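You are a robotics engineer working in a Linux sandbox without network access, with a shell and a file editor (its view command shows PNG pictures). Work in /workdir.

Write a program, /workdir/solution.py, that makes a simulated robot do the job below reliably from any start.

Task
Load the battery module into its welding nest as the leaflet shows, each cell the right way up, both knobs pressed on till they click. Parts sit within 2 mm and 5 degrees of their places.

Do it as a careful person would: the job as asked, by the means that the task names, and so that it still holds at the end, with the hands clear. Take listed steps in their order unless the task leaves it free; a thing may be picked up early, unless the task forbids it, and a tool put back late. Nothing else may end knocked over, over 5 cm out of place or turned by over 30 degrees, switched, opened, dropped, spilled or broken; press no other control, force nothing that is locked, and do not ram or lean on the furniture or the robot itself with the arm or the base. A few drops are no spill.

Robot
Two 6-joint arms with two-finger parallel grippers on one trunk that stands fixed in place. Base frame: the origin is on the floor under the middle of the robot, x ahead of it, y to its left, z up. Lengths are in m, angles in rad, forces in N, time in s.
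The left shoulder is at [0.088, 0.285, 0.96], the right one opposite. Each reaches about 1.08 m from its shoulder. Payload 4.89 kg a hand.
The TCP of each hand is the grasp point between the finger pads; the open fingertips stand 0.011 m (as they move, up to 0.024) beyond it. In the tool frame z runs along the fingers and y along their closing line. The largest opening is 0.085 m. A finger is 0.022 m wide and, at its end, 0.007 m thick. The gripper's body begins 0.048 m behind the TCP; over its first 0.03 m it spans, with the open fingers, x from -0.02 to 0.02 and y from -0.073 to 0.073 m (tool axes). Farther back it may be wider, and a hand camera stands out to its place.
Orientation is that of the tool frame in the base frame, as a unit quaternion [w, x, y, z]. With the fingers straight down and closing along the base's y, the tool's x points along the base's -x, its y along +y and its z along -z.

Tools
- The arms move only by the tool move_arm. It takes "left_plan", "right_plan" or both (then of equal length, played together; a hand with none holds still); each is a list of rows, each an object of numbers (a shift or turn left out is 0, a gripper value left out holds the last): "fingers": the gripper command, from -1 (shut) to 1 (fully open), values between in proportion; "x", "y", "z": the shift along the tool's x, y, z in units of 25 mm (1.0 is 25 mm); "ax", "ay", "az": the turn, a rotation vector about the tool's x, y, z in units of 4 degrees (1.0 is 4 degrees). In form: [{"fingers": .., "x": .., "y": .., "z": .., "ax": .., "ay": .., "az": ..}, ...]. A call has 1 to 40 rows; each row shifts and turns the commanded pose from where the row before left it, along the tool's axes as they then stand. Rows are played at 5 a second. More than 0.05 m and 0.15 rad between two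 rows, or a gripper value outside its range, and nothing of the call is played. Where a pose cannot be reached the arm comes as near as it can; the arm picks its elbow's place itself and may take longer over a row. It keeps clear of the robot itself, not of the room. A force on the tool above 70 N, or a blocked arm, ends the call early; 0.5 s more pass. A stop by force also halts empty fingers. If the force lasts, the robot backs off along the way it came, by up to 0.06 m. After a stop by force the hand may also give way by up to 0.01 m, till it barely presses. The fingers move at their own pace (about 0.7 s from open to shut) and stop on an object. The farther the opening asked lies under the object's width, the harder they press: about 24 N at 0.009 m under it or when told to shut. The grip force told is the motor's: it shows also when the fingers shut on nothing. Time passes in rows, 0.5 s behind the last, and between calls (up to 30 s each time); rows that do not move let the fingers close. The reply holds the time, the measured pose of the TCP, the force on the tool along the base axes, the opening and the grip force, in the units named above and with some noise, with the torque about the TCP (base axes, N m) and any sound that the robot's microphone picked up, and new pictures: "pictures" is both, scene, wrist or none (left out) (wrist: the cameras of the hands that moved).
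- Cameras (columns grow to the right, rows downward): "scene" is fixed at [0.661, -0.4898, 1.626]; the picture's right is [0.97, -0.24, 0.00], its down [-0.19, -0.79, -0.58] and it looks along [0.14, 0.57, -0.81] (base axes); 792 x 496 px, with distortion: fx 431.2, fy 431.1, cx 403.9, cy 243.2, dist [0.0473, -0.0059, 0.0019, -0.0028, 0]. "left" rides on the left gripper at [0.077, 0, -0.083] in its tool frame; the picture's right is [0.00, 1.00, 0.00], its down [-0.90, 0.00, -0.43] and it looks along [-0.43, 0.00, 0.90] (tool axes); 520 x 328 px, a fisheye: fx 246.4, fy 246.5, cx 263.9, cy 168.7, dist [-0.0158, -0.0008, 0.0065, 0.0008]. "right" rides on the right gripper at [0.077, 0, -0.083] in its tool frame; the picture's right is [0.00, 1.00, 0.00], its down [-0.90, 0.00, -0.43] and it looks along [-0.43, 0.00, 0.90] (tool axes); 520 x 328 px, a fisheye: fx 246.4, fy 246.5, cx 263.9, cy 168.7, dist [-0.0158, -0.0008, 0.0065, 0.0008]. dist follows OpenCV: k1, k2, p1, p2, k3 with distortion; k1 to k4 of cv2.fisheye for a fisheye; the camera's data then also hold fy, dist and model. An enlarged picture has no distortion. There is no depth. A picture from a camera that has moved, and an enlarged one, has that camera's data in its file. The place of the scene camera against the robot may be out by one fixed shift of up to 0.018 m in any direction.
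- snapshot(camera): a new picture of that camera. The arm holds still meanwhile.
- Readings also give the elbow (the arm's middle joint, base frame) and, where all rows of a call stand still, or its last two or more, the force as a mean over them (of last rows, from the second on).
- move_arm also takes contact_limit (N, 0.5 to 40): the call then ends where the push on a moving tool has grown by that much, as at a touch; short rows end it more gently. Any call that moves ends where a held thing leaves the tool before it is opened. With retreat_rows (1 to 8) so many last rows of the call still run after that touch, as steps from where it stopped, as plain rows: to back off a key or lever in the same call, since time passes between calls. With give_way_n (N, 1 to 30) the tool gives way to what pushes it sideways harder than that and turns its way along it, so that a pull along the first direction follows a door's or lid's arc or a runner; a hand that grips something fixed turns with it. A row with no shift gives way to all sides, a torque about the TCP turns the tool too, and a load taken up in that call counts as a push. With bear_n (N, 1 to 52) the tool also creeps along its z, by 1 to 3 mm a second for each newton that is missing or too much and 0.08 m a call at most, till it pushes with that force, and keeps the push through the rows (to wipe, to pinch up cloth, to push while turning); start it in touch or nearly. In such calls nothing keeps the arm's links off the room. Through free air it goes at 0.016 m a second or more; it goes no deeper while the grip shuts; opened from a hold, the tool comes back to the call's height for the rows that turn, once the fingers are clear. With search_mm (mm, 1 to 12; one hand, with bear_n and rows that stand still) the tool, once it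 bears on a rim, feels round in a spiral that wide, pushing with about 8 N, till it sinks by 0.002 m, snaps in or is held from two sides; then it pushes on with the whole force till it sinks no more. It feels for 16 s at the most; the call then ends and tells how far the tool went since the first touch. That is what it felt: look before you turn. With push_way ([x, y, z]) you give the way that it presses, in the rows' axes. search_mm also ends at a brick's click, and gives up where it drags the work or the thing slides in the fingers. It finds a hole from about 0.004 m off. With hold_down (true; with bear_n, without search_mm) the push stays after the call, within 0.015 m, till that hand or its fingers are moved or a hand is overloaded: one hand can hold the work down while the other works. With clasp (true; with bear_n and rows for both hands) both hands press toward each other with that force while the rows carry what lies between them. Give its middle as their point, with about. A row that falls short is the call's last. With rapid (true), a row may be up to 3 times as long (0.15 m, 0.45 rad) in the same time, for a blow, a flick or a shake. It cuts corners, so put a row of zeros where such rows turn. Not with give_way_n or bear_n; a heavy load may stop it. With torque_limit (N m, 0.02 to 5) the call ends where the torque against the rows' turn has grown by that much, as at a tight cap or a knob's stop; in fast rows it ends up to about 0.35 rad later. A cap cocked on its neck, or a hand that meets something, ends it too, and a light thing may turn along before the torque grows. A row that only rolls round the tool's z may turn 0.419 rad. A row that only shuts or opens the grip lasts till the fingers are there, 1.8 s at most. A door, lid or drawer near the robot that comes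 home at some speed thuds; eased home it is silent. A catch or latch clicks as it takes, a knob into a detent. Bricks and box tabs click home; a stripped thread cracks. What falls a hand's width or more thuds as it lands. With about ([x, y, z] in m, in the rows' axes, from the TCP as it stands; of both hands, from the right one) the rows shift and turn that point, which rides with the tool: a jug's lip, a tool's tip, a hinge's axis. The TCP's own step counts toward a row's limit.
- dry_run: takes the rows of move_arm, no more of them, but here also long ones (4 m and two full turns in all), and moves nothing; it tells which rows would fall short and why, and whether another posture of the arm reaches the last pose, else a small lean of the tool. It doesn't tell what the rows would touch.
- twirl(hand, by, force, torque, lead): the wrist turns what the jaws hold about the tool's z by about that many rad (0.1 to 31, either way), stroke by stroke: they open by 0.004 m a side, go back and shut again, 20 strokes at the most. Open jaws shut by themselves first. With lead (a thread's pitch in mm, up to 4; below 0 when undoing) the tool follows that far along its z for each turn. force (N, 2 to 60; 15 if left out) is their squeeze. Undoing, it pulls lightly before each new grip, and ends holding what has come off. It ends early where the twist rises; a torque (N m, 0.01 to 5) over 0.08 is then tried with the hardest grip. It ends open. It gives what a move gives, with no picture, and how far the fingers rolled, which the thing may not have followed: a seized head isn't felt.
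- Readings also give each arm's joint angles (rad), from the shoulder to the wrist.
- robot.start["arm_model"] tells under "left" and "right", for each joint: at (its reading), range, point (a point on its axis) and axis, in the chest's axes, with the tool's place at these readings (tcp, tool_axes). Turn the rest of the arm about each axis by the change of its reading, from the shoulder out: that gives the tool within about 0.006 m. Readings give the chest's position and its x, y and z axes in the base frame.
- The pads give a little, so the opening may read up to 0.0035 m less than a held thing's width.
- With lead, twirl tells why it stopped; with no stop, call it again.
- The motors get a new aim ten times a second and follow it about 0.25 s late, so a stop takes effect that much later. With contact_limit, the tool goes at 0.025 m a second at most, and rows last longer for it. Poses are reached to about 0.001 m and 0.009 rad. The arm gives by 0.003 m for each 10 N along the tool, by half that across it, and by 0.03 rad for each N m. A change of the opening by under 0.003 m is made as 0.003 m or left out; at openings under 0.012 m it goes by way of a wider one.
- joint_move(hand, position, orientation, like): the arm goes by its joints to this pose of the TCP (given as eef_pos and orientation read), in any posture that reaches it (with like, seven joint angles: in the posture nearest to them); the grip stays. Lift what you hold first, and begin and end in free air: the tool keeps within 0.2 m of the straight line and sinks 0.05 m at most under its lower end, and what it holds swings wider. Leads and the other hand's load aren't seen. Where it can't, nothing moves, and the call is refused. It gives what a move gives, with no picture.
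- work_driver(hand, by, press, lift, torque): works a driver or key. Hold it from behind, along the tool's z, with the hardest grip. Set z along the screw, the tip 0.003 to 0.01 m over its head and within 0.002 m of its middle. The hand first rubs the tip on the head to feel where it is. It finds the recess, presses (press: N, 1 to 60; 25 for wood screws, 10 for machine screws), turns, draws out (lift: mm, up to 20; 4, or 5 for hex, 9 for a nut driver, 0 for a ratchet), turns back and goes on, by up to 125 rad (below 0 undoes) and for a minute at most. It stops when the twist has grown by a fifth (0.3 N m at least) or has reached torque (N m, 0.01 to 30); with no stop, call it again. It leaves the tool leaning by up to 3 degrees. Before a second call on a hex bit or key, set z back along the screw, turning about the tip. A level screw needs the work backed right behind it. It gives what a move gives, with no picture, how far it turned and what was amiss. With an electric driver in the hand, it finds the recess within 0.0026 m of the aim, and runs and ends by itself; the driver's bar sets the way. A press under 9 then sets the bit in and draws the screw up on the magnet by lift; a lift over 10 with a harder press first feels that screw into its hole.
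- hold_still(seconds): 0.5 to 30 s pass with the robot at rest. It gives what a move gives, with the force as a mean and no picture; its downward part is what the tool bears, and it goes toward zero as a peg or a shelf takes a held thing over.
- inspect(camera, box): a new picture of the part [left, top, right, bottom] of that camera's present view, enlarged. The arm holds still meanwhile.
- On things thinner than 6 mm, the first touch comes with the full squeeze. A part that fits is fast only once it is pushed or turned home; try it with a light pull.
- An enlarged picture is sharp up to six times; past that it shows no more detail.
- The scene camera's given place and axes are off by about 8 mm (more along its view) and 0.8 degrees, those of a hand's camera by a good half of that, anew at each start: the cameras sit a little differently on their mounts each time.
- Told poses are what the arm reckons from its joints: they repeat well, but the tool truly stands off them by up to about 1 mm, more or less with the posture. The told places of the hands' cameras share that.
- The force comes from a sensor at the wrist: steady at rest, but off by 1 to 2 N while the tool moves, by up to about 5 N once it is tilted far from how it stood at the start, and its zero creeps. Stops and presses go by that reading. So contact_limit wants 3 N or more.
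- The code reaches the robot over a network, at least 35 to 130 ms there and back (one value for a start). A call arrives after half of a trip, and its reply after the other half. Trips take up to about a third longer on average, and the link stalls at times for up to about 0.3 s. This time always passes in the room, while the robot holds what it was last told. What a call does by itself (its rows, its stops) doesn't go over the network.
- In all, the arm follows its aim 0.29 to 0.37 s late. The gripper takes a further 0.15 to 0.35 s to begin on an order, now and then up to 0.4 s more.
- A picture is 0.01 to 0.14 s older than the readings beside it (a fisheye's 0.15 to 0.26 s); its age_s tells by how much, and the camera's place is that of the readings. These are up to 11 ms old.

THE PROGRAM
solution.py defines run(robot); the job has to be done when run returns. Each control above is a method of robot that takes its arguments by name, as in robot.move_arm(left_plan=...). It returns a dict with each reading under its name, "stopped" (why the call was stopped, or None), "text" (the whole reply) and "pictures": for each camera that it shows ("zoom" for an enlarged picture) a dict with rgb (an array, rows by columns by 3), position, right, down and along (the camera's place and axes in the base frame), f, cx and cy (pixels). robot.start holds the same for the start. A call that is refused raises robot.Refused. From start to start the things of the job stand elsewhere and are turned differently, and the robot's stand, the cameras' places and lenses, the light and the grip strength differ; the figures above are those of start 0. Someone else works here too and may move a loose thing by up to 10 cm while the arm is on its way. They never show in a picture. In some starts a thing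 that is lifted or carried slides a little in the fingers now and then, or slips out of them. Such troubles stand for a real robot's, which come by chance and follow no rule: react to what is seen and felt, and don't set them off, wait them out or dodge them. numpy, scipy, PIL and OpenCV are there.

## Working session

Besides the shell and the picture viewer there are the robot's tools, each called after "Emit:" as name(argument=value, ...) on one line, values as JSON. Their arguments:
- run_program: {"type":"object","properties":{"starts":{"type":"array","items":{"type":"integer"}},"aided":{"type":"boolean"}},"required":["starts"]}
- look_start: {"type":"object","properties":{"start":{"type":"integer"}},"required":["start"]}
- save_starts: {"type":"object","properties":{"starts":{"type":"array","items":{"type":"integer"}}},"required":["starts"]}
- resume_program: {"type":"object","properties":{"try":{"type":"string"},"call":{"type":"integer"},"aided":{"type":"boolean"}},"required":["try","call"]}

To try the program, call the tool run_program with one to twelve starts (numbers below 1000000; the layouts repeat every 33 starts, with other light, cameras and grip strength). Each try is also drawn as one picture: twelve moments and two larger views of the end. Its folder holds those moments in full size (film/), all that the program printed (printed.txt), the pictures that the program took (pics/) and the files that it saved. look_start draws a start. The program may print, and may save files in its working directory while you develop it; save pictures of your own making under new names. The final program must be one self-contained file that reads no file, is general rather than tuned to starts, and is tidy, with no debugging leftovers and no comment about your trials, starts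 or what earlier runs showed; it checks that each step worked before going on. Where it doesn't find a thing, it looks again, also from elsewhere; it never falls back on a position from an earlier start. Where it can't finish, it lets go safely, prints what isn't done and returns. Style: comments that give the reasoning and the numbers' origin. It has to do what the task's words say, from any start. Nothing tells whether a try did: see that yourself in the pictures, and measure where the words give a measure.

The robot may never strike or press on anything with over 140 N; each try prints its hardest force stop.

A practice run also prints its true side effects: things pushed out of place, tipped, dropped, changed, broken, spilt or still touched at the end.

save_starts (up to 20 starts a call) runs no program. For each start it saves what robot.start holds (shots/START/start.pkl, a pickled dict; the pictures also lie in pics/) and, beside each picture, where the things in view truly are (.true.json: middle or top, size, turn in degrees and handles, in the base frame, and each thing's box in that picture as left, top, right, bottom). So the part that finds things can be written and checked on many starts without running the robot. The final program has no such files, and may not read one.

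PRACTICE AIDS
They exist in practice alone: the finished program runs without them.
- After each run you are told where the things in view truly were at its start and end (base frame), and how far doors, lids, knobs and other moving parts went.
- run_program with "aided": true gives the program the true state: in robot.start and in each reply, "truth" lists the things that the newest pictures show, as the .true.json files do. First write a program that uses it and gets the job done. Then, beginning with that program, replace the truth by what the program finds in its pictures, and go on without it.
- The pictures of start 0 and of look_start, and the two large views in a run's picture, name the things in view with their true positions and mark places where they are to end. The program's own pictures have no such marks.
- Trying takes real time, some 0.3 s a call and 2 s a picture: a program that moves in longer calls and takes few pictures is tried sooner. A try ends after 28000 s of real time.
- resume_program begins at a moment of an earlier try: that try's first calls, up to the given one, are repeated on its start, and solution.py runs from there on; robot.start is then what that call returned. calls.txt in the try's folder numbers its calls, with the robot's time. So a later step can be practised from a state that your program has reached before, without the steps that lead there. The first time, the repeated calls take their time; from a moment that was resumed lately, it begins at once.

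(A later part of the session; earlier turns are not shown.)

```bash
cd /workdir; ls dev; wc -l dev/[a-i]_*.py dev/z_dev.py; ls runs | tail -20
```

```text
C_left1.pkl
C_right1.pkl
a_geom.py
b_shape.py
base0.py
bench
build.py
c_parts.py
cmp.py
d_vision.py
e_finding.py
ed.py
ex1.py
ex2.py
ex3.py
ex4.py
ex5.py
ex_base.py
f_arm.py
fake.py
fit1.pkl
g_plan.py
h_hands.py
i_job.py
lab.py
mc.py
mc2.py
mc3.py
mont.py
mounts9.pkl
off.py
regress.py
stock.py
sumlog.py
t1.py
t10.py
t11.py
t12.py
t13.py
t14.py
t15.py
t16.py
t2.py
t3.py
t4.py
t5.py
t6.py
t7.py
t8.py
t9.py
things10.pkl
things15.pkl
things2.pkl
things20.pkl
things29.pkl
things6.pkl
u1.py
u2.py
u3.py
u4.py
u5.py
u6.py
v.py
x1.py
x2.py
x3.py
x4.py
z_dev.py
   155 dev/a_geom.py
   168 dev/b_shape.py
   271 dev/c_parts.py
   218 dev/d_vision.py
   375 dev/e_finding.py
   118 dev/f_arm.py
   296 dev/g_plan.py
   245 dev/h_hands.py
   454 dev/i_job.py
   116 dev/z_dev.py
  2416 total
028_start72
028_start85
028_start86
028_start90
028_start91
028_start92
028_start93
028_start94
028_start96
028_start97
028_start98
029_start90
029_start92
030_start90
030_start97
030_start98
031_start90
031_start97
032_start90
032_start97
```

```bash
cd /workdir; cat dev/a_geom.py dev/b_shape.py dev/c_parts.py
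```

```text
import contextlib
import functools
import itertools

import cv2
import numpy as np
from scipy.spatial.transform import Rotation

MM = 0.001
DEG = np.pi / 180
EX, EY, EZ = np.eye(3)


# ----------------------------------------------------------------------------------------------
# Poses are 4 x 4 matrices.
# ----------------------------------------------------------------------------------------------

def pose(p=(0, 0, 0), rotation=None):
    T = np.eye(4)
    T[:3, 3] = p
    if rotation is not None:
        T[:3, :3] = rotation
    return T


def turn(vector):
    return Rotation.from_rotvec(np.array(vector, float)).as_matrix()


def turn_vector(rotation):
    return Rotation.from_matrix(rotation).as_rotvec()


def shift(x=0.0, y=0.0, z=0.0):
    return pose((x, y, z))


def spin(axis, angle):
    return pose(rotation=turn(np.asarray(axis) * angle))


def inv(T):
    return pose(-T[:3, :3].T @ T[:3, 3], T[:3, :3].T)


def apply(T, points):
    return np.asarray(points, float) @ T[:3, :3].T + T[:3, 3]


def nudge(T, step):
    """T after a small step (shift, turn) in its own axes."""
    return T @ pose(step[:3], turn(step[3:]))


def offset(A, B):
    """The step that nudges A onto B."""
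    D = inv(A) @ B
    return np.r_[D[:3, 3], turn_vector(D[:3, :3])]


def unit(v):
    v = np.asarray(v, float)
    return v / np.maximum(np.linalg.norm(v, axis=-1, keepdims=True), 1e-12)


def wrap(angle):
    return (angle + np.pi) % (2 * np.pi) - np.pi


def yaw_of(T):
    return np.arctan2(T[1, 0], T[0, 0])


def tilt_of(T):
    return np.arccos(np.clip(T[2, 2], -1, 1))


def flat(x, y, z, yaw=0.0):
    return pose((x, y, z), turn(EZ * yaw))


def raised(T, height):
    return shift(z=height) @ T


def apart(A, B):
    return np.linalg.norm(A[:3, 3] - B[:3, 3])


def pointing_down(heading, pitch=0.0):
    """Tool orientation whose x (the camera's side) has this heading; pitch lifts the camera's side."""
    return spin(EZ, heading) @ spin(EX, np.pi) @ spin(EY, pitch)


class Kinematics:
    """Closed-form model of one arm (three parallel joints between a vertical one and a wrist)."""

    def __init__(self, model, chest):
        points, axes = np.array(model["point"]), np.array(model["axis"])
        self.side = np.sign(axes[0, 2])
        self.foot = np.asarray(chest) + np.r_[points[0, :2], points[1, 2]]
        across = axes[1]
        in_plane = lambda v: np.linalg.norm(v - (v @ across) * across)
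        self.upper = in_plane(points[3] - points[1])
        self.fore = in_plane(points[4] - points[3])
        self.wrist = abs((points[6] - points[5]) @ axes[5])
        self.hand = abs((np.array(model["tcp"]) - points[5]) @ axes[6])
        self.aside = (points[5] - points[0]) @ across
        self.limits = np.delete(np.array(model["range"]), 2, axis=0) + [0.1, -0.1]
        self.limits[2, 0] = 0.42   # a nearly straight elbow tracks badly; this costs 2 cm of reach
        self.limits[4] = 0.3, np.pi - 0.3   # stay off the wrist's singular postures

    def plane(self, q0):
        a = self.side * q0
        return np.array([np.cos(a), np.sin(a), 0]), np.array([-np.sin(a), np.cos(a), 0])

    def links(self, q):
        """Elbow, the wrist's three joints, and the tool's pose."""
        u, v = self.plane(q[0])
        elbow = self.foot + self.upper * (np.sin(q[1]) * u + np.cos(q[1]) * EZ)
        first = elbow + self.fore * (np.sin(q[1] + q[2]) * u + np.cos(q[1] + q[2]) * EZ)
        dip = q[1] + q[2] - q[3]
        e = np.cos(dip) * u - np.sin(dip) * EZ
        second = first + self.aside * v
        third = second + self.wrist * e
        z = -(np.cos(dip) * EZ + np.sin(dip) * u) * np.sin(q[4]) + self.side * np.cos(q[4]) * v
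        x = -e * np.cos(q[5]) - self.side * np.sin(q[5]) * np.cross(z, e)
        return elbow, first, second, third, pose(third + self.hand * z, np.c_[x, np.cross(z, x), z])

    def forward(self, q):
        return self.links(q)[-1]

    def joints(self, T, slack=0.0):
        """Elbow-up joint angles for a tool pose, or None where it is out of reach."""
        x, z = T[:3, 0], T[:3, 2]
        w = T[:3, 3] - self.hand * z - self.foot
        r = np.hypot(w[0], w[1])
        if r < 0.25:
            return None
        q0 = self.side * (np.arctan2(w[1], w[0]) - np.arcsin(self.aside / r))
        u, v = self.plane(q0)
        q4 = np.arccos(np.clip(self.side * z @ v, -1, 1))
        dip = np.arctan2(-z @ u, -z[2])
        e = np.cos(dip) * u - np.sin(dip) * EZ
        a, b = (w - self.wrist * e) @ u, (w - self.wrist * e)[2]
        c = (a * a + b * b - self.upper ** 2 - self.fore ** 2) / (2 * self.upper * self.fore)
        if abs(c) > 1:
            return None
        q2 = np.arccos(c)
        q1 = np.arctan2(a, b) - np.arctan2(self.fore * np.sin(q2), self.upper + self.fore * c)
        q5 = self.side * np.arctan2(np.cross(-e, x) @ z, -e @ x)
        q = np.array([q0, q1, q2, q1 + q2 - dip, q4, q5])
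        if np.any(q < self.limits[:, 0] - slack) or np.any(q > self.limits[:, 1] + slack):
            return None
        return q


# ----------------------------------------------------------------------------------------------
# Shapes: solids for clearance and occlusion, edges for finding a thing's pose in a picture.
# ----------------------------------------------------------------------------------------------

# How a thing stands out from a grey background, as weights on white-balanced red, green, blue.
PLAIN = (0, 0, 0)   # no rule: any change of colour counts
DARK = (-0.33, -0.34, -0.33)
LIGHT = (0.33, 0.34, 0.33)
GREEN = (-0.7, 1.4, -0.7)
WARM = (0.9, 0, -0.9)
RED = (1.0, -0.5, -0.5)
BLUE = (-1.2, 0.4, 0.8)


class Solid:
    """A box or an upright cylinder: half sizes about the origin of its pose."""

    def __init__(self, T, half, round_=False):
        self.T, self.half, self.round = T, np.asarray(half, float), round_
        self.radius = np.linalg.norm(self.half)

    def at(self, T):
        return Solid(T @ self.T, self.half, self.round)

    def grown(self, by):
        return Solid(self.T, self.half + by, self.round)

    def local(self, points):
        return (points - self.T[:3, 3]) @ self.T[:3, :3]

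    def distance(self, points):
        p = self.local(points)
        d = np.abs(p) - self.half
        if self.round:
            d = np.c_[np.hypot(p[:, 0], p[:, 1]) - self.half[0], d[:, 2]]
        return np.linalg.norm(np.maximum(d, 0), axis=1) + np.minimum(d.max(axis=1), 0)

    def hides(self, eye, points):
        """Which of the sight lines from the eye to the points pass through this solid."""
        o = self.local(eye)
        d = self.local(points) - o
        d[np.abs(d) < 1e-9] = 1e-9
        a, b = (-self.half - o) / d, (self.half - o) / d
        enter, leave = np.minimum(a, b).max(axis=1), np.maximum(a, b).min(axis=1)
        if self.round:
            dd = (d[:, :2] ** 2).sum(axis=1)
            middle = -(d[:, :2] @ o[:2]) / dd
            square = middle ** 2 - (o[:2] @ o[:2] - self.half[0] ** 2) / dd
            root = np.sqrt(np.maximum(square, 0))
            enter, leave = np.maximum(enter, middle - root), np.minimum(leave, middle + root)
        return np.maximum(enter, 0) < np.minimum(leave, 1) - 1e-9

    def skin(self, spacing):
        """Points on the surface."""
        grid = [np.linspace(-h, h, max(2, int(np.ceil(2 * h / spacing)) + 1)) for h in self.half]
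        if self.round:
            a = np.linspace(0, 2 * np.pi, max(8, int(2 * np.pi * self.half[0] / spacing)), endpoint=False)
            p = [(self.half[0] * np.cos(b), self.half[0] * np.sin(b), z) for b in a for z in grid[2]]
            p += [(0, 0, -self.half[2]), (0, 0, self.half[2])]
        else:
            p = np.array(list(itertools.product(*grid)))
            p = p[(np.abs(p) > self.half - 1e-9).any(axis=1)]
        return apply(self.T, p)


def block(x, y, z):
    """A box from its ranges in mm."""
    ranges = np.sort(np.array([x, y, z], float)) * MM
    return Solid(pose(ranges.mean(axis=1)), np.diff(ranges)[:, 0] / 2)


def drum(x, y, radius, z):
    """An upright cylinder from its middle, radius and range of height in mm."""
    return Solid(shift(x * MM, y * MM, np.mean(z) * MM), np.array([radius, radius, (z[1] - z[0]) / 2]) * MM, True)


def rectangle(x, y, corner=0.0, spacing=3.0):
    """Points (mm) and outward normals along a rectangle's sides, sparing its corners."""
    points, normals = [], []
    for axis, (along, ends) in enumerate(((y, x), (x, y))):
        n = max(2, round((along[1] - along[0] - 2 * corner) / spacing))
        for s in along[0] + corner + (np.arange(n) + 0.5) / n * (along[1] - along[0] - 2 * corner):
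            for end, sign in zip(ends, (-1, 1)):
                points.append((end, s) if axis == 0 else (s, end))
                normals.append((sign, 0) if axis == 0 else (0, sign))
    return np.array(points, float), np.array(normals, float)


def line(a, b, n, normal):
    return np.linspace(a, b, n), np.tile(np.array(normal, float), (n, 1))


def circle(x, y, radius, n=20):
    a = (np.arange(n) + 0.5) * 2 * np.pi / n
    normals = np.c_[np.cos(a), np.sin(a)]
    return normals * radius + (x, y), normals


class Shape:
    """What is known of one kind of thing. All sizes are given in mm, in the thing's own axes."""

    def __init__(self, name):
        self.name, self.solids, self.rods = name, [], []
        self.edges = np.zeros((0, 16))
        self.turns = [np.eye(4)]   # the turns that change nothing about it
        self.pitch = 0.0   # of its row of holes, if it has one
        self.even = False   # all of one colour, so that an edge with its own body behind it is no outline
        self.twin = None   # a turn that leaves the outline as it is, though not the faint edges within

    def edge(self, outline, z, colour, face=1, hole=False, paint=False, crease=True, faint=False):
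        """An edge between an upright wall and the top (face 1) or bottom (face -1), or a painted line."""
        points, normals = outline
        n = len(points)
        wall = np.c_[normals, np.zeros(n)] * (-1 if hole else 1)
        kind = 3 if faint else 2 if paint else int(crease)
        rows = np.c_[points * MM, np.full(n, z * MM), np.cross(EZ, wall), wall,
                     np.tile(np.r_[EZ * face, colour, kind], (n, 1))]
        self.edges = np.vstack([self.edges, rows])

    def slab(self, outline, z, colour, crease=True):
        self.edge(outline, z[1], colour, crease=crease)
        self.edge(outline, z[0], colour, face=-1, crease=crease)

    def rod(self, x, y, radius, z, colour):
        """The two flanks of an upright cylinder, which depend on where it is seen from."""
        self.rods.append((np.array([x, y]) * MM, radius * MM, np.array(z) * MM, colour))

    def include(self, other, height):
        """Takes in another shape that sits this much higher."""
        edges = other.edges.copy()
        edges[:, 2] += height
        self.edges = np.vstack([self.edges, edges])
        self.solids += other.at(shift(z=height))
        self.rods += [(middle, radius, z + height, colour) for middle, radius, z, colour in other.rods]

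    def at(self, T):
        return [solid.at(T) for solid in self.solids]

    def middle(self, T):
        return apply(T, self.solids[0].T[:3, 3])

    def skin(self, T, spacing=8 * MM):
        return np.vstack([solid.skin(spacing) for solid in self.at(T)])

    def seen_from(self, eye):
        """Points, tangents, outward normals and colours of the edges that face the eye."""
        point, tangent, wall, face, colour = (self.edges[:, i:i + 3] for i in range(0, 15, 3))
        kind = self.edges[:, 15]
        view = unit(eye - point)
        a, b = (wall * view).sum(axis=1), (face * view).sum(axis=1)
        outline = np.where(kind == 2, b > 0.1, (a > 0) != (b > 0)) & (kind != 3)
        crease = (kind == 1) & (a > 0.12) & (b > 0.12) | (kind == 3) & (b > 0.12)
        colour = np.where(outline[:, None], colour, 0)
        rows = [np.c_[point, tangent, wall, colour, crease][outline | crease]]
        for middle, radius, z, tint in self.rods:
            d = eye[:2] - middle
            if np.linalg.norm(d) < 1.3 * radius:
                continue
            shortened = np.linalg.norm(d) / np.linalg.norm(np.r_[d, eye[2] - z.mean()])
            heights = np.linspace(z[0], z[1], max(2, round((z[1] - z[0]) * shortened / (1.8 * MM))))
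            for sign in (-1, 1):
                angle = np.arctan2(d[1], d[0]) + sign * np.arccos(radius / np.linalg.norm(d))
                out = np.array([np.cos(angle), np.sin(angle), 0])
                rows.append([np.r_[middle + radius * out[:2], h, EZ, out, tint, 0] for h in heights])
        rows = np.vstack(rows)
        return rows[:, 0:3], rows[:, 3:6], rows[:, 6:9], rows[:, 9:12], rows[:, 12] > 0


# ----------------------------------------------------------------------------------------------
# The things of the job. Sizes (mm) were measured in calibrated close-up pictures. A part's origin
# is the middle of its underside; x runs along the module toward its right end, as the leaflet
# draws it with the marks in front, and z is up as the part is to be built in.
# ----------------------------------------------------------------------------------------------

TABLE = 0.74   # height of the table top
COLUMNS = (-52, -26, 0, 26, 52)
POCKETS = [(x, y) for x in COLUMNS for y in (13, -13)]
POSTS = (-80, 80)
OUTLINE = rectangle((-92, 92), (-28, 28), corner=6)   # shared by the four long parts
EITHER_WAY, ANY_WAY = ([spin(EZ, a * DEG) for a in range(0, 360, step)] for step in (180, 15))
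NEST_THICKNESS, POST_HEIGHT = 15 * MM, 107 * MM


def make_nest():
    s = Shape("nest")   # its origin is on top of the base plate
    s.solids = [block((-110, 110), (-48, 48), (-15, 0))]
    for x in COLUMNS:
        s.edge(rectangle((x - 10, x + 10), (-46, -32), 1, 2.2), 0, PLAIN, paint=True)
    for x in POSTS:
        s.solids.append(drum(x, 0, 5, (0, 106)))
        s.rod(x, 0, 5, (12, 103), PLAIN)
        s.edge(circle(x, 0, 5, 16), 104.5, PLAIN, crease=False)
        for y in (-38, 38):
            s.edge(circle(x * 1.25, y, 4.6, 10), 0.3, PLAIN, paint=True)
    return s


def make_leaflet():
    s = Shape("leaflet")   # an A3 board; its origin is the middle of its lower edge, and z points out of the print
    s.solids = [block((-210, 210), (0, 297), (-3, 0))]
    s.edge(rectangle((20.8, 179.2), (10.8, 80.6), 2, 5), 0, DARK, paint=True)   # the drawing "from above"
    for x in 100 + 0.72 * np.array(COLUMNS):
        s.edge(rectangle((x - 7.4, x + 7.4), (11, 22.7), 1, 2.5), 0, PLAIN, paint=True)
    s.edge(line((-200, 0), (200, 0), 50, (0, -1)), 0, LIGHT, paint=True)
    return s


def make_tray():
    s = Shape("cell tray")
    s.solids = [block((-128, 128), (-50, 50), (0, 18))]
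    s.edge(rectangle((-128, 128), (-50, 50), 5, 5), 18, LIGHT, crease=False)
    for x in (-120, 120):
        s.edge(circle(x, 0, 4.6, 10), 18, PLAIN, paint=True)
    return s


def make_rails():
    s = Shape("rails")
    for y in (-45, 45):
        s.solids.append(block((-150, 150), (y - 6, y + 6), (0, 10)))
        s.edge(rectangle((-150, 150), (y - 6, y + 6), 1, 5), 10, LIGHT, crease=False)
    return s


def make_plate():
    s = Shape("insulating plate")
    s.solids = [block((-92, 92), (-28, 28), (0, 4))]
    s.turns = EITHER_WAY
    s.slab(OUTLINE, (0, 4), GREEN, crease=False)
    for x in POSTS:
        s.edge(circle(x, 0, 5.25, 20), 4, GREEN, hole=True, crease=False)
    return s


def make_lower_frame():
    s = Shape("lower cell frame")
    s.solids = [block((-92, 92), (-28, 28), (0, 19))]
    s.turns = EITHER_WAY
    s.slab(OUTLINE, (0, 20), DARK)
    for x, y in POCKETS:
        s.edge(circle(x, y, 10.75, 14), 18.6, LIGHT, hole=True, paint=True)   # below the pocket's chamfer
        s.edge(circle(x, y, 11, 14), 0, PLAIN, face=-1, hole=True, paint=True)
    for x in POSTS:
        s.solids.append(drum(x, 0, 9.5, (0, 58)))
        s.rod(x, 0, 9.5, (36, 56), DARK)
        s.edge(circle(x, 0, 9.5), 58, DARK)
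        for z, face in ((58, 1), (0, -1)):
            s.edge(circle(x, 0, 5.45, 14), z, LIGHT, face, hole=True, paint=True)
    return s


def make_upper_frame():
    s = Shape("upper cell frame")
    s.solids = [block((-92, 92), (-28, 28), (0, 12))]
    s.slab(OUTLINE, (0, 12), WARM)
    s.edge(rectangle((-66, 66), (-28, 28), 1), 16, WARM, crease=False)
    for x, y in POCKETS:
        s.edge(circle(x, y, 10.8, 16), 12, WARM, hole=True, crease=False)
    for x in POSTS:
        s.edge(circle(x, 0, 5.2, 14), 12, WARM, hole=True)
    # Walls 4 mm high part the top into two wide bays for the bridges and a narrow one at the right end.
    s.solids += [block((-66, 66), (25 * side, 28 * side), (11, 16)) for side in (-1, 1)]
    s.solids += [block((x - 1, x + 1), (-28, 28), (11, 16)) for x in (-65, -13, 39, 65)]
    for x, side in itertools.product((-13, 39), (-1, 1)):
        s.edge(line((x + 0.9 * side, -24), (x + 0.9 * side, 24), 16, (side, 0)), 16, PLAIN, faint=True)
    s.twin = spin(EZ, np.pi)
    return s


def make_mask():
    s = Shape("welding mask")   # a 5 mm plate on ten nozzles
    s.solids = [block((-92, 92), (-28, 28), (15, 20)), block((-59, 59), (-20, 20), (0, 15))]
    s.turns = EITHER_WAY
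    s.slab(rectangle((-92, 92), (-28, 28), 6, 5), (15, 20), PLAIN)
    for x, y in POCKETS:
        s.edge(circle(x, y, 4, 12), 20, LIGHT, hole=True, paint=True)
        s.edge(circle(x, y, 3.8, 8), 0, LIGHT, face=-1, hole=True, paint=True)
    for x, (z, face) in itertools.product(POSTS, ((20, 1), (15, -1))):
        s.edge(circle(x, 0, 5.3, 14), z, PLAIN, face, hole=True, paint=True)
    return s


def make_bridge():
    s = Shape("bridge bus bar")   # 2 mm sheet, bent to a hollow ridge
    s.solids = [block((-24, 24), (-24, 24), (0, 2)), block((-4, 4), (-24, 24), (0, 12))]
    s.turns, s.twin = EITHER_WAY, spin(EZ, np.pi / 2)
    for side in (-1, 1):
        s.slab(line((24.2 * side, -23), (24.2 * side, 23), 24, (side, 0)), (0.1, 1.9), WARM, crease=False)
        for end in (-1, 1):
            s.slab(line((5 * side, 24.2 * end), (23 * side, 24.2 * end), 10, (0, end)), (0.1, 1.9), WARM, crease=False)
    top = rectangle((-3.9, 3.9), (-24.2, 24.2), 0.5, 2)
    s.edge(top, 11.9, PLAIN, faint=True)
    s.edge(top, 11.9, PLAIN, crease=False)
    return s


def make_terminal():
    s = Shape("terminal bus bar")
    s.solids = [block((-11, 11), (-24, 24), (0, 2)), block((9.2, 11.2), (-14, 14), (0, 13))]
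    s.twin = spin(EZ, np.pi)
    s.slab(rectangle((-11.2, 11.2), (-24.2, 24.2), 1, 2), (0.1, 1.9), WARM, crease=False)
    top = rectangle((9.3, 11.1), (-14, 14), 0.2, 2)
    s.edge(top, 12.9, PLAIN, faint=True)
    s.edge(top, 12.9, PLAIN, crease=False)
    for y in (-13.1, 13.1):
        s.rod(10.2, y, 1, (3.5, 12), PLAIN)
    return s


def make_cell():
    s = Shape("battery cell")   # z points to the red end
    s.solids = [drum(0, 0, 10.5, (0, 70))]
    s.turns = ANY_WAY
    s.rod(0, 0, 10.5, (1, 57), BLUE)
    s.rod(0, 0, 10.5, (61, 69), RED)
    s.edge(circle(0, 0, 10.5, 48), 69.4, RED, crease=False)
    s.edge(circle(0, 0, 4.55, 20), 70, RED, hole=True, paint=True)
    s.edge(circle(0, 0, 10.5, 48), 0.3, BLUE, face=-1, crease=False)
    s.edge(circle(0, 0, 9, 32), 0, BLUE, face=-1, hole=True, paint=True)
    return s


def make_knob():
    s = Shape("knob")   # its bore opens downward
    s.solids = [drum(0, 0, 11, (0, 20)), drum(0, 0, 8.5, (20, 22.5))]
    s.turns = ANY_WAY
    s.rod(0, 0, 10.9, (1, 19), DARK)
    s.edge(circle(0, 0, 10.9, 48), 0.3, DARK, face=-1, crease=False)
    s.edge(circle(0, 0, 10.9, 48), 19.9, DARK, crease=False)
    s.edge(circle(0, 0, 8.5, 36), 22.5, DARK, crease=False)
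    return s


NEST, LEAFLET, TRAY, RAILS = make_nest(), make_leaflet(), make_tray(), make_rails()
PLATE, LOWER, UPPER, MASK = make_plate(), make_lower_frame(), make_upper_frame(), make_mask()
BRIDGE, TERMINAL, CELL, KNOB = make_bridge(), make_terminal(), make_cell(), make_knob()
LONG_PARTS, BARS = (PLATE, LOWER, UPPER, MASK), (BRIDGE, TERMINAL)
LOWER.pitch = UPPER.pitch = MASK.pitch = 26 * MM
BRIDGE.even = TERMINAL.even = KNOB.even = True


def tipped(shape, degrees):
    """The pose of a thing that is tipped about its y, or a long one about its x: on the ground, its middle over the origin."""
    T = spin(EX if shape in LONG_PARTS else EY, degrees * DEG) @ inv(shape.solids[0].T)
    return raised(T, -shape.skin(T, 1)[:, 2].min())


def toppled(shape, T):
    """Where a thing that is let go at T comes to rest: a tilted bar falls upright, about its lowest edge.

    By their centres of mass a bridge does so from up to 82 degrees, the terminal from between -79 and 74."""
    if shape not in BARS or tilt_of(T) > 80 * DEG:
        return T
    pivot = min(shape.skin(T, 1), key=lambda point: point[2])
    return pose(pivot, turn(unit(np.cross(T[:3, 2], EZ)) * tilt_of(T))) @ pose(-pivot) @ T


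KNOB.twin = tipped(KNOB, 180)
# The tilts at which the small things can come to rest after a fall: upright, on a side or the tab, or on their backs.
RESTS = {CELL: (0, 90, 180), KNOB: (0, 90, 180), TERMINAL: (0, 90, -152), BRIDGE: (0, 153, 180)}


class Place:
    """Where a part belongs, in the nest's axes. It meets its guide (post, pocket, bay) entry above its seat."""

    def __init__(self, name, shape, x, y, z, entry, gaps=(0,), turned=np.eye(4)):
        self.name, self.shape, self.T = name, shape, shift(x * MM, y * MM, z * MM) @ turned
        self.entry = entry * MM
        self.gaps = np.array(gaps) * MM   # where the fingers have no room, it is let go that high in its guide
        self.thing = None   # the thing that sits there


def places(plus):
    """The leaflet's steps in order; plus tells which columns the nest marks with +."""
    cells = [Place(f"cell {i + 1} of the {row} row", CELL, x, y, 4, 20, (0, 14), tipped(CELL, 0 if plus[i] else 180))
             for row, y in (("back", 13), ("front", -13)) for i, x in enumerate(COLUMNS)]
    return [Place("insulating plate", PLATE, 0, 0, 0, 107, (0, 2, 3.5)),
            Place("lower cell frame", LOWER, 0, 0, 4, 103), *cells,
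            Place("upper cell frame", UPPER, 0, 0, 62, 45),
            Place("terminal bus bar", TERMINAL, 52, 0, 74, 4, (1.5, 2.5)),
            Place("left bridge bus bar", BRIDGE, -39, 0, 74, 4, (1.5, 2.5)),
            Place("middle bridge bus bar", BRIDGE, 13, 0, 74, 4, (1.5, 2.5)),
            Place("welding mask", MASK, 0, 0, 76, 16),
            Place("left knob", KNOB, -80, 0, 96, 11),
            Place("right knob", KNOB, 80, 0, 96, 11)]


# The gripper, in the tool's axes.

def fingertip(opening):
    """How far the fingertips stand beyond the TCP: they ride on 57 mm links (found by touching the table)."""
    return np.sqrt((57 * MM) ** 2 - (opening / 2 - 5.5 * MM) ** 2) - 32.7 * MM


def strut(a, b, width, thickness):
    """A link from a to b (y, z in mm), this wide along x."""
    a, b = np.r_[0, a] * MM, np.r_[0, b] * MM
    z = unit(b - a)
    return Solid(pose((a + b) / 2, np.c_[EX, np.cross(z, EX), z]),
                 (width / 2 * MM, thickness / 2 * MM, np.linalg.norm(b - a) / 2 + 6 * MM))


def finger_solids(opening):
    y, tip = opening / 2 / MM, fingertip(opening) / MM
    solids = []
    for side in (-1, 1):
        pad = (side * y, side * (y + 7))
        solids += [block((-11, 11), pad, (tip - 38, tip - 3)), block((-8, 8), pad, (tip - 3, tip)),
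                   block((-7.5, 7.5), (side * (y + 7), side * (y + 13)), (tip - 42, tip - 5))]
    return solids


def linkage_solids(opening):
    y, tip = opening / 2 / MM, fingertip(opening) / MM
    solids = []
    for side in (-1, 1):
        solids += [strut((side * (y + 7), tip - 48), (side * (y + 25), tip - 53), 28, 20),
                   strut((side * (y + 7), tip - 48), (side * 13, -81), 39, 13),
                   strut((side * (y + 25), tip - 53), (side * (58 + y / 6), -82), 28, 16)]
    return solids


PALM = [block((-20, 20), (-42, 42), (-90, -48))]
HOUSINGS = [drum(0, 0, 43, (-200, -86)), block((-56, -25), (-20, 20), (-132, -88)),   # base, and the box on its back
            block((58, 104), (-18, 18), (-118, -76)), block((30, 90), (-12, 12), (-150, -100))]   # camera, bracket
PADS_AXES = pose(rotation=np.c_[EZ, EX, EY])


def make_pads(opening):
    """Edges of the two pads, in axes whose z is the closing line: far side, tip, and the rubber's front seam."""
    s = Shape("pads")
    y, tip = opening / 2 / MM, fingertip(opening) / MM
    for side in (-1, 1):
        s.edge(line((tip - 35, -11), (tip - 7, -11), 24, (0, -1)), side * y, DARK, face=-side, crease=False)
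        s.edge(line((tip, -5), (tip, 4), 16, (1, 0)), side * y, DARK, face=-side, crease=False)
        s.edge(line((tip - 35, 11), (tip - 7, 11), 24, (0, 1)), side * (y + 1.5), DARK, face=-side, paint=True)
    return s
```

```bash
cd /workdir; cat dev/d_vision.py
```

```text
# ----------------------------------------------------------------------------------------------
# Pictures, and fitting a shape's edges to them.
# ----------------------------------------------------------------------------------------------

def ramp(value, low, high):
    return np.clip((value - low) / (high - low), 0, 1)


class Picture:
    """An enlarged picture (it has no distortion), white-balanced so that the table reads about 1."""

    def __init__(self, data, tool, mount, screens=(), white=None):
        self.tool, self.mount, self.screens = tool, mount, list(screens)
        self.focal, self.centre = float(data["f"]), np.array([data["cx"], data["cy"]], float)
        rgb = np.asarray(data["rgb"], np.float32)
        self.size = np.array(rgb.shape[1::-1])
        if white is None:
            # The table is the largest pale area in a wide view; its median colour serves as white.
            some = rgb[::4, ::4].reshape(-1, 3)
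            pale = some[some.min(axis=1) > 0.62 * some.max(axis=1)]
            pale = pale if len(pale) > 200 else some
            bright = pale.sum(axis=1)
            white = np.median(pale[bright > 0.62 * np.percentile(bright, 92)], axis=0)
        self.white = white
        self.image = cv2.GaussianBlur(rgb / np.maximum(white, 1), (0, 0), 0.9)

    @property
    def T(self):
        return self.tool @ self.mount

    @property
    def eye(self):
        return self.T[:3, 3]

    def project(self, X):
        """Pixels of points given in the camera's axes."""
        return X[..., :2] / np.maximum(X[..., 2:], 1e-3) * self.focal + self.centre

    def pixels(self, points):
        return self.project(apply(inv(self.T), points))

    def sample(self, pixels):
        grid = np.asarray(pixels, np.float32)
        return cv2.remap(self.image, grid[..., 0], grid[..., 1], cv2.INTER_LINEAR, borderMode=cv2.BORDER_REPLICATE)

    def colours(self, points):
        return self.sample(self.pixels(points)[None])[0]

    def visible(self, points, solids=()):
        u = self.pixels(points)
        seen = (u > 3).all(axis=1) & (u < self.size - 4).all(axis=1)
        if seen.any():
            eye, middle = self.eye, points.mean(axis=0)
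            solids = self.screens + list(solids)
            spread = np.linalg.norm(points - middle, axis=1).max()
            centres = np.reshape([solid.T[:3, 3] for solid in solids], (-1, 3))
            for solid, aside in zip(solids, np.linalg.norm(np.cross(centres - eye, unit(middle - eye)), axis=1)):
                if aside < solid.radius + spread:
                    seen &= ~solid.hides(eye, points)
        return seen

    def free(self, solids, level):
        """Mask of the pixels that see down to this height past the hand and the given solids."""
        mask = np.ones(self.image.shape[:2], np.uint8)
        for solid in self.screens + list(solids):
            points = solid.skin(0.01)
            X = apply(inv(self.T), points[points[:, 2] > level - 2 * MM])
            X = X[X[:, 2] > 0.01]
            if len(X) > 2:
                cv2.fillConvexPoly(mask, cv2.convexHull(self.project(X).astype(np.int32)), 0)
        return mask.astype(np.float32)


class Matches:
    """For each visible edge point of a shape, the nearest fitting edge in one picture."""

    def __init__(self, picture, shape, T, reach, screens=(), creases=True):
        self.picture = picture
        point, tangent, outward, colour, crease = shape.seen_from(apply(inv(T), picture.eye))
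        own = [solid.grown(-0.45 * MM) for solid in shape.at(T)]
        shows = np.ones(len(point), bool)
        for solid in own * shape.even:
            shows &= crease | ~solid.hides(picture.eye, 2 * apply(T, point) - picture.eye)
        keep = shows & picture.visible(apply(T, point), own + list(screens)) & (creases | ~crease)
        self.point, tangent, outward, colour = point[keep], tangent[keep], outward[keep], colour[keep]
        self.crease, self.count, self.share = crease[keep], int(keep.sum()), keep.sum() / shows.sum()
        if not self.count:
            return
        C = inv(picture.T) @ T
        X = apply(C, self.point)
        u = picture.project(X)
        along = unit(picture.project(apply(C, self.point + 1e-4 * tangent)) - u)
        self.normal = np.c_[along[:, 1], -along[:, 0]]
        out = picture.project(apply(C, self.point + 1e-4 * outward)) - u
        self.normal *= np.where((self.normal * out).sum(axis=1) < 0, -1, 1)[:, None]
        self.pixel = X[:, 2] / picture.focal

        span = np.maximum(reach / self.pixel, 2.0)
        steps = np.arange(-np.ceil(span.max()) - 2, np.ceil(span.max()) + 3)
        line = u[:, None] + steps[None, :, None] * self.normal[:, None]
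        profile = sum(picture.sample(line + side * along[:, None]) for side in (-1.5, 0, 1.5)) / 3
        change, steps = profile[:, :-2] - profile[:, 2:], steps[1:-1]
        strength = np.where(colour.any(axis=1)[:, None], (change * colour[:, None]).sum(axis=2),
                            np.linalg.norm(change, axis=2) * 0.58)
        # A change is judged against the brightness there, so that edges on black parts count too.
        floor = 0.008 + 0.028 * profile[:, 1:-1].mean(axis=2)
        peak = np.zeros(strength.shape, bool)
        peak[:, 1:-1] = (strength[:, 1:-1] >= strength[:, :-2]) & (strength[:, 1:-1] > strength[:, 2:])
        peak &= (strength > floor) & (np.abs(steps) <= span[:, None])
        merit = np.where(peak, strength * np.exp(-(steps / span[:, None]) ** 2), 0)
        i, best = np.arange(self.count), np.clip(merit.argmax(axis=1), 1, len(steps) - 2)
        a, b, c = strength[i, best - 1], strength[i, best], strength[i, best + 1]
        where = steps[best] + np.clip(0.5 * (a - c) / np.minimum(a - 2 * b + c, -1e-9), -1, 1)
        self.found = merit.max(axis=1) > 0
        self.quality = self.found * np.clip(b / (3 * floor[i, best]), 0, 1)
        self.target = u + where[:, None] * self.normal

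    def miss(self, T):
        """How far each edge lies from its match, as a length at the thing's distance."""
        u = self.picture.project(apply(inv(self.picture.T) @ T, self.point))
        return ((u - self.target) * self.normal).sum(axis=1) * self.pixel

    def slopes(self, T):
        """Change of the misses with a nudge of the thing, and with a nudge of the camera."""
        C, picture = inv(self.picture.T) @ T, self.picture
        X = apply(C, self.point)
        u = picture.project(X)
        g = np.stack([((picture.project(X + 1e-5 * e) - u) * self.normal).sum(axis=1) for e in np.eye(3)], axis=1)
        g *= self.pixel[:, None] / 1e-5
        own = g @ C[:3, :3]
        return np.c_[own, np.cross(self.point, own)], -np.c_[g, np.cross(X, g)]

    def weights(self, miss, reach):
        # Neighbouring points err alike, so each counts as if it were good to 0.5 mm or a pixel.
        return self.quality / (1 + (miss / (0.3 * reach)) ** 2) ** 2 / (0.5 * MM + self.pixel) ** 2


def doubt(place, height, tilt, yaw, up=EZ):
    """How far a pose may be off (mm, mm, degrees, degrees), in the order of a nudge; up is in the thing's axes."""
    share = np.square(up)
    return np.r_[(place + (height - place) * share) * MM, (tilt + (yaw - tilt) * share) * DEG]


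class Fit:
    """The pose that lays a shape's edges on those in the pictures, sought from a guess."""

    REACHES = np.array([12, 8, 5.5, 4, 2.8, 2, 1.4, 1, 0.7, 0.7]) * MM

    def __init__(self, shape, guess, pictures, spread, reach=4 * MM, screens=(), start=None):
        self.shape, self.T = shape, guess if start is None else start
        self.score = self.merit = self.detail = self.count = 0
        self.error = np.full(6, np.inf)   # DEV
        prior = np.diag(1 / spread ** 2)
        for r in self.REACHES[self.REACHES <= reach * 1.01]:
            sets = [Matches(p, shape, self.T, r, screens, r < 3 * MM) for p in pictures]
            sets = [m for m in sets if m.count]
            if not sets:
                return
            for _ in range(3):
                H, g = prior.copy(), prior @ offset(guess, self.T)
                for m in sets:
                    miss, J = m.miss(self.T), m.slopes(self.T)[0]
                    w = m.weights(miss, r)
                    H += J.T @ (J * w[:, None])
                    g += J.T @ (w * miss)
                self.T = nudge(self.T, -np.linalg.solve(H, g))
        # The score is the share of the visible outline that has a matching edge right on it.
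        hits = np.concatenate([m.found & (np.abs(m.miss(self.T)) < 0.3 * MM + 0.5 * m.pixel) for m in sets])
        outline = ~np.concatenate([m.crease for m in sets])
        self.sets, self.count = sets, outline.sum()
        self.score = hits[outline].mean() if self.count else 0.0
        self.detail = hits.mean()   # with the faint edges within, which show only in some light
        self.merit = self.score * np.sqrt(max(m.share for m in sets))   # a thing that is mostly hidden proves less
        self.error = np.sqrt(np.diag(np.linalg.inv(H)))   # DEV


def search(shape, guess, pictures, spread, reach, screens=(), tries=12):
    """The best fit from the guess and, unless that is convincing, from starts scattered about it."""
    middle = pose(shape.solids[0].T[:3, 3])
    steps = np.random.default_rng(0).uniform(-1.4, 1.4, (tries, 6)) * spread
    best = Fit(shape, guess, pictures, spread, reach, screens)
    for step in steps:
        if best.score > 0.8 or not best.count:
            break
        fit = Fit(shape, guess, pictures, spread, reach, screens, nudge(guess @ middle, step) @ inv(middle))
        best = max(best, fit, key=lambda f: f.merit)
    # A row of like holes also fits, though less well, a hole or two along.
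    for x in (shape.pitch, -shape.pitch):
        while x and best.score < 0.85:
            fit = Fit(shape, best.T @ shift(x), pictures, spread, reach, screens)
            if fit.merit <= best.merit:
                break
            best = fit
    return best


def adjust_mount(mount, nominal, sightings):
    """The camera's mount that best explains several sightings (shape, pose, spread, pictures) together."""
    poses = [T for _, T, _, _ in sightings]
    for reach in np.repeat(Fit.REACHES[4:], 2):
        # A hand's camera sits within about 0.45 degrees of its nominal aim.
        H = np.diag(1 / np.concatenate([doubt(10, 10, 0.45, 0.45)] + [spread for _, _, spread, _ in sightings]) ** 2)
        g = H @ np.concatenate([offset(nominal, mount)] + [offset(s[1], T) for s, T in zip(sightings, poses)])
        for i, ((shape, _, _, pictures), T) in enumerate(zip(sightings, poses)):
            for picture in pictures:
                picture.mount = mount
                m = Matches(picture, shape, T, reach)
                if m.count:
                    miss, J = m.miss(T), np.zeros((m.count, len(g)))
                    J[:, 6 * i + 6:6 * i + 12], J[:, :6] = m.slopes(T)
                    w = m.weights(miss, reach)
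                    H += J.T @ (J * w[:, None])
                    g += J.T @ (w * miss)
        steps = -np.linalg.solve(H, g).reshape(-1, 6)
        mount, poses = nudge(mount, steps[0]), [nudge(T, step) for T, step in zip(poses, steps[1:])]
    return mount, poses
```

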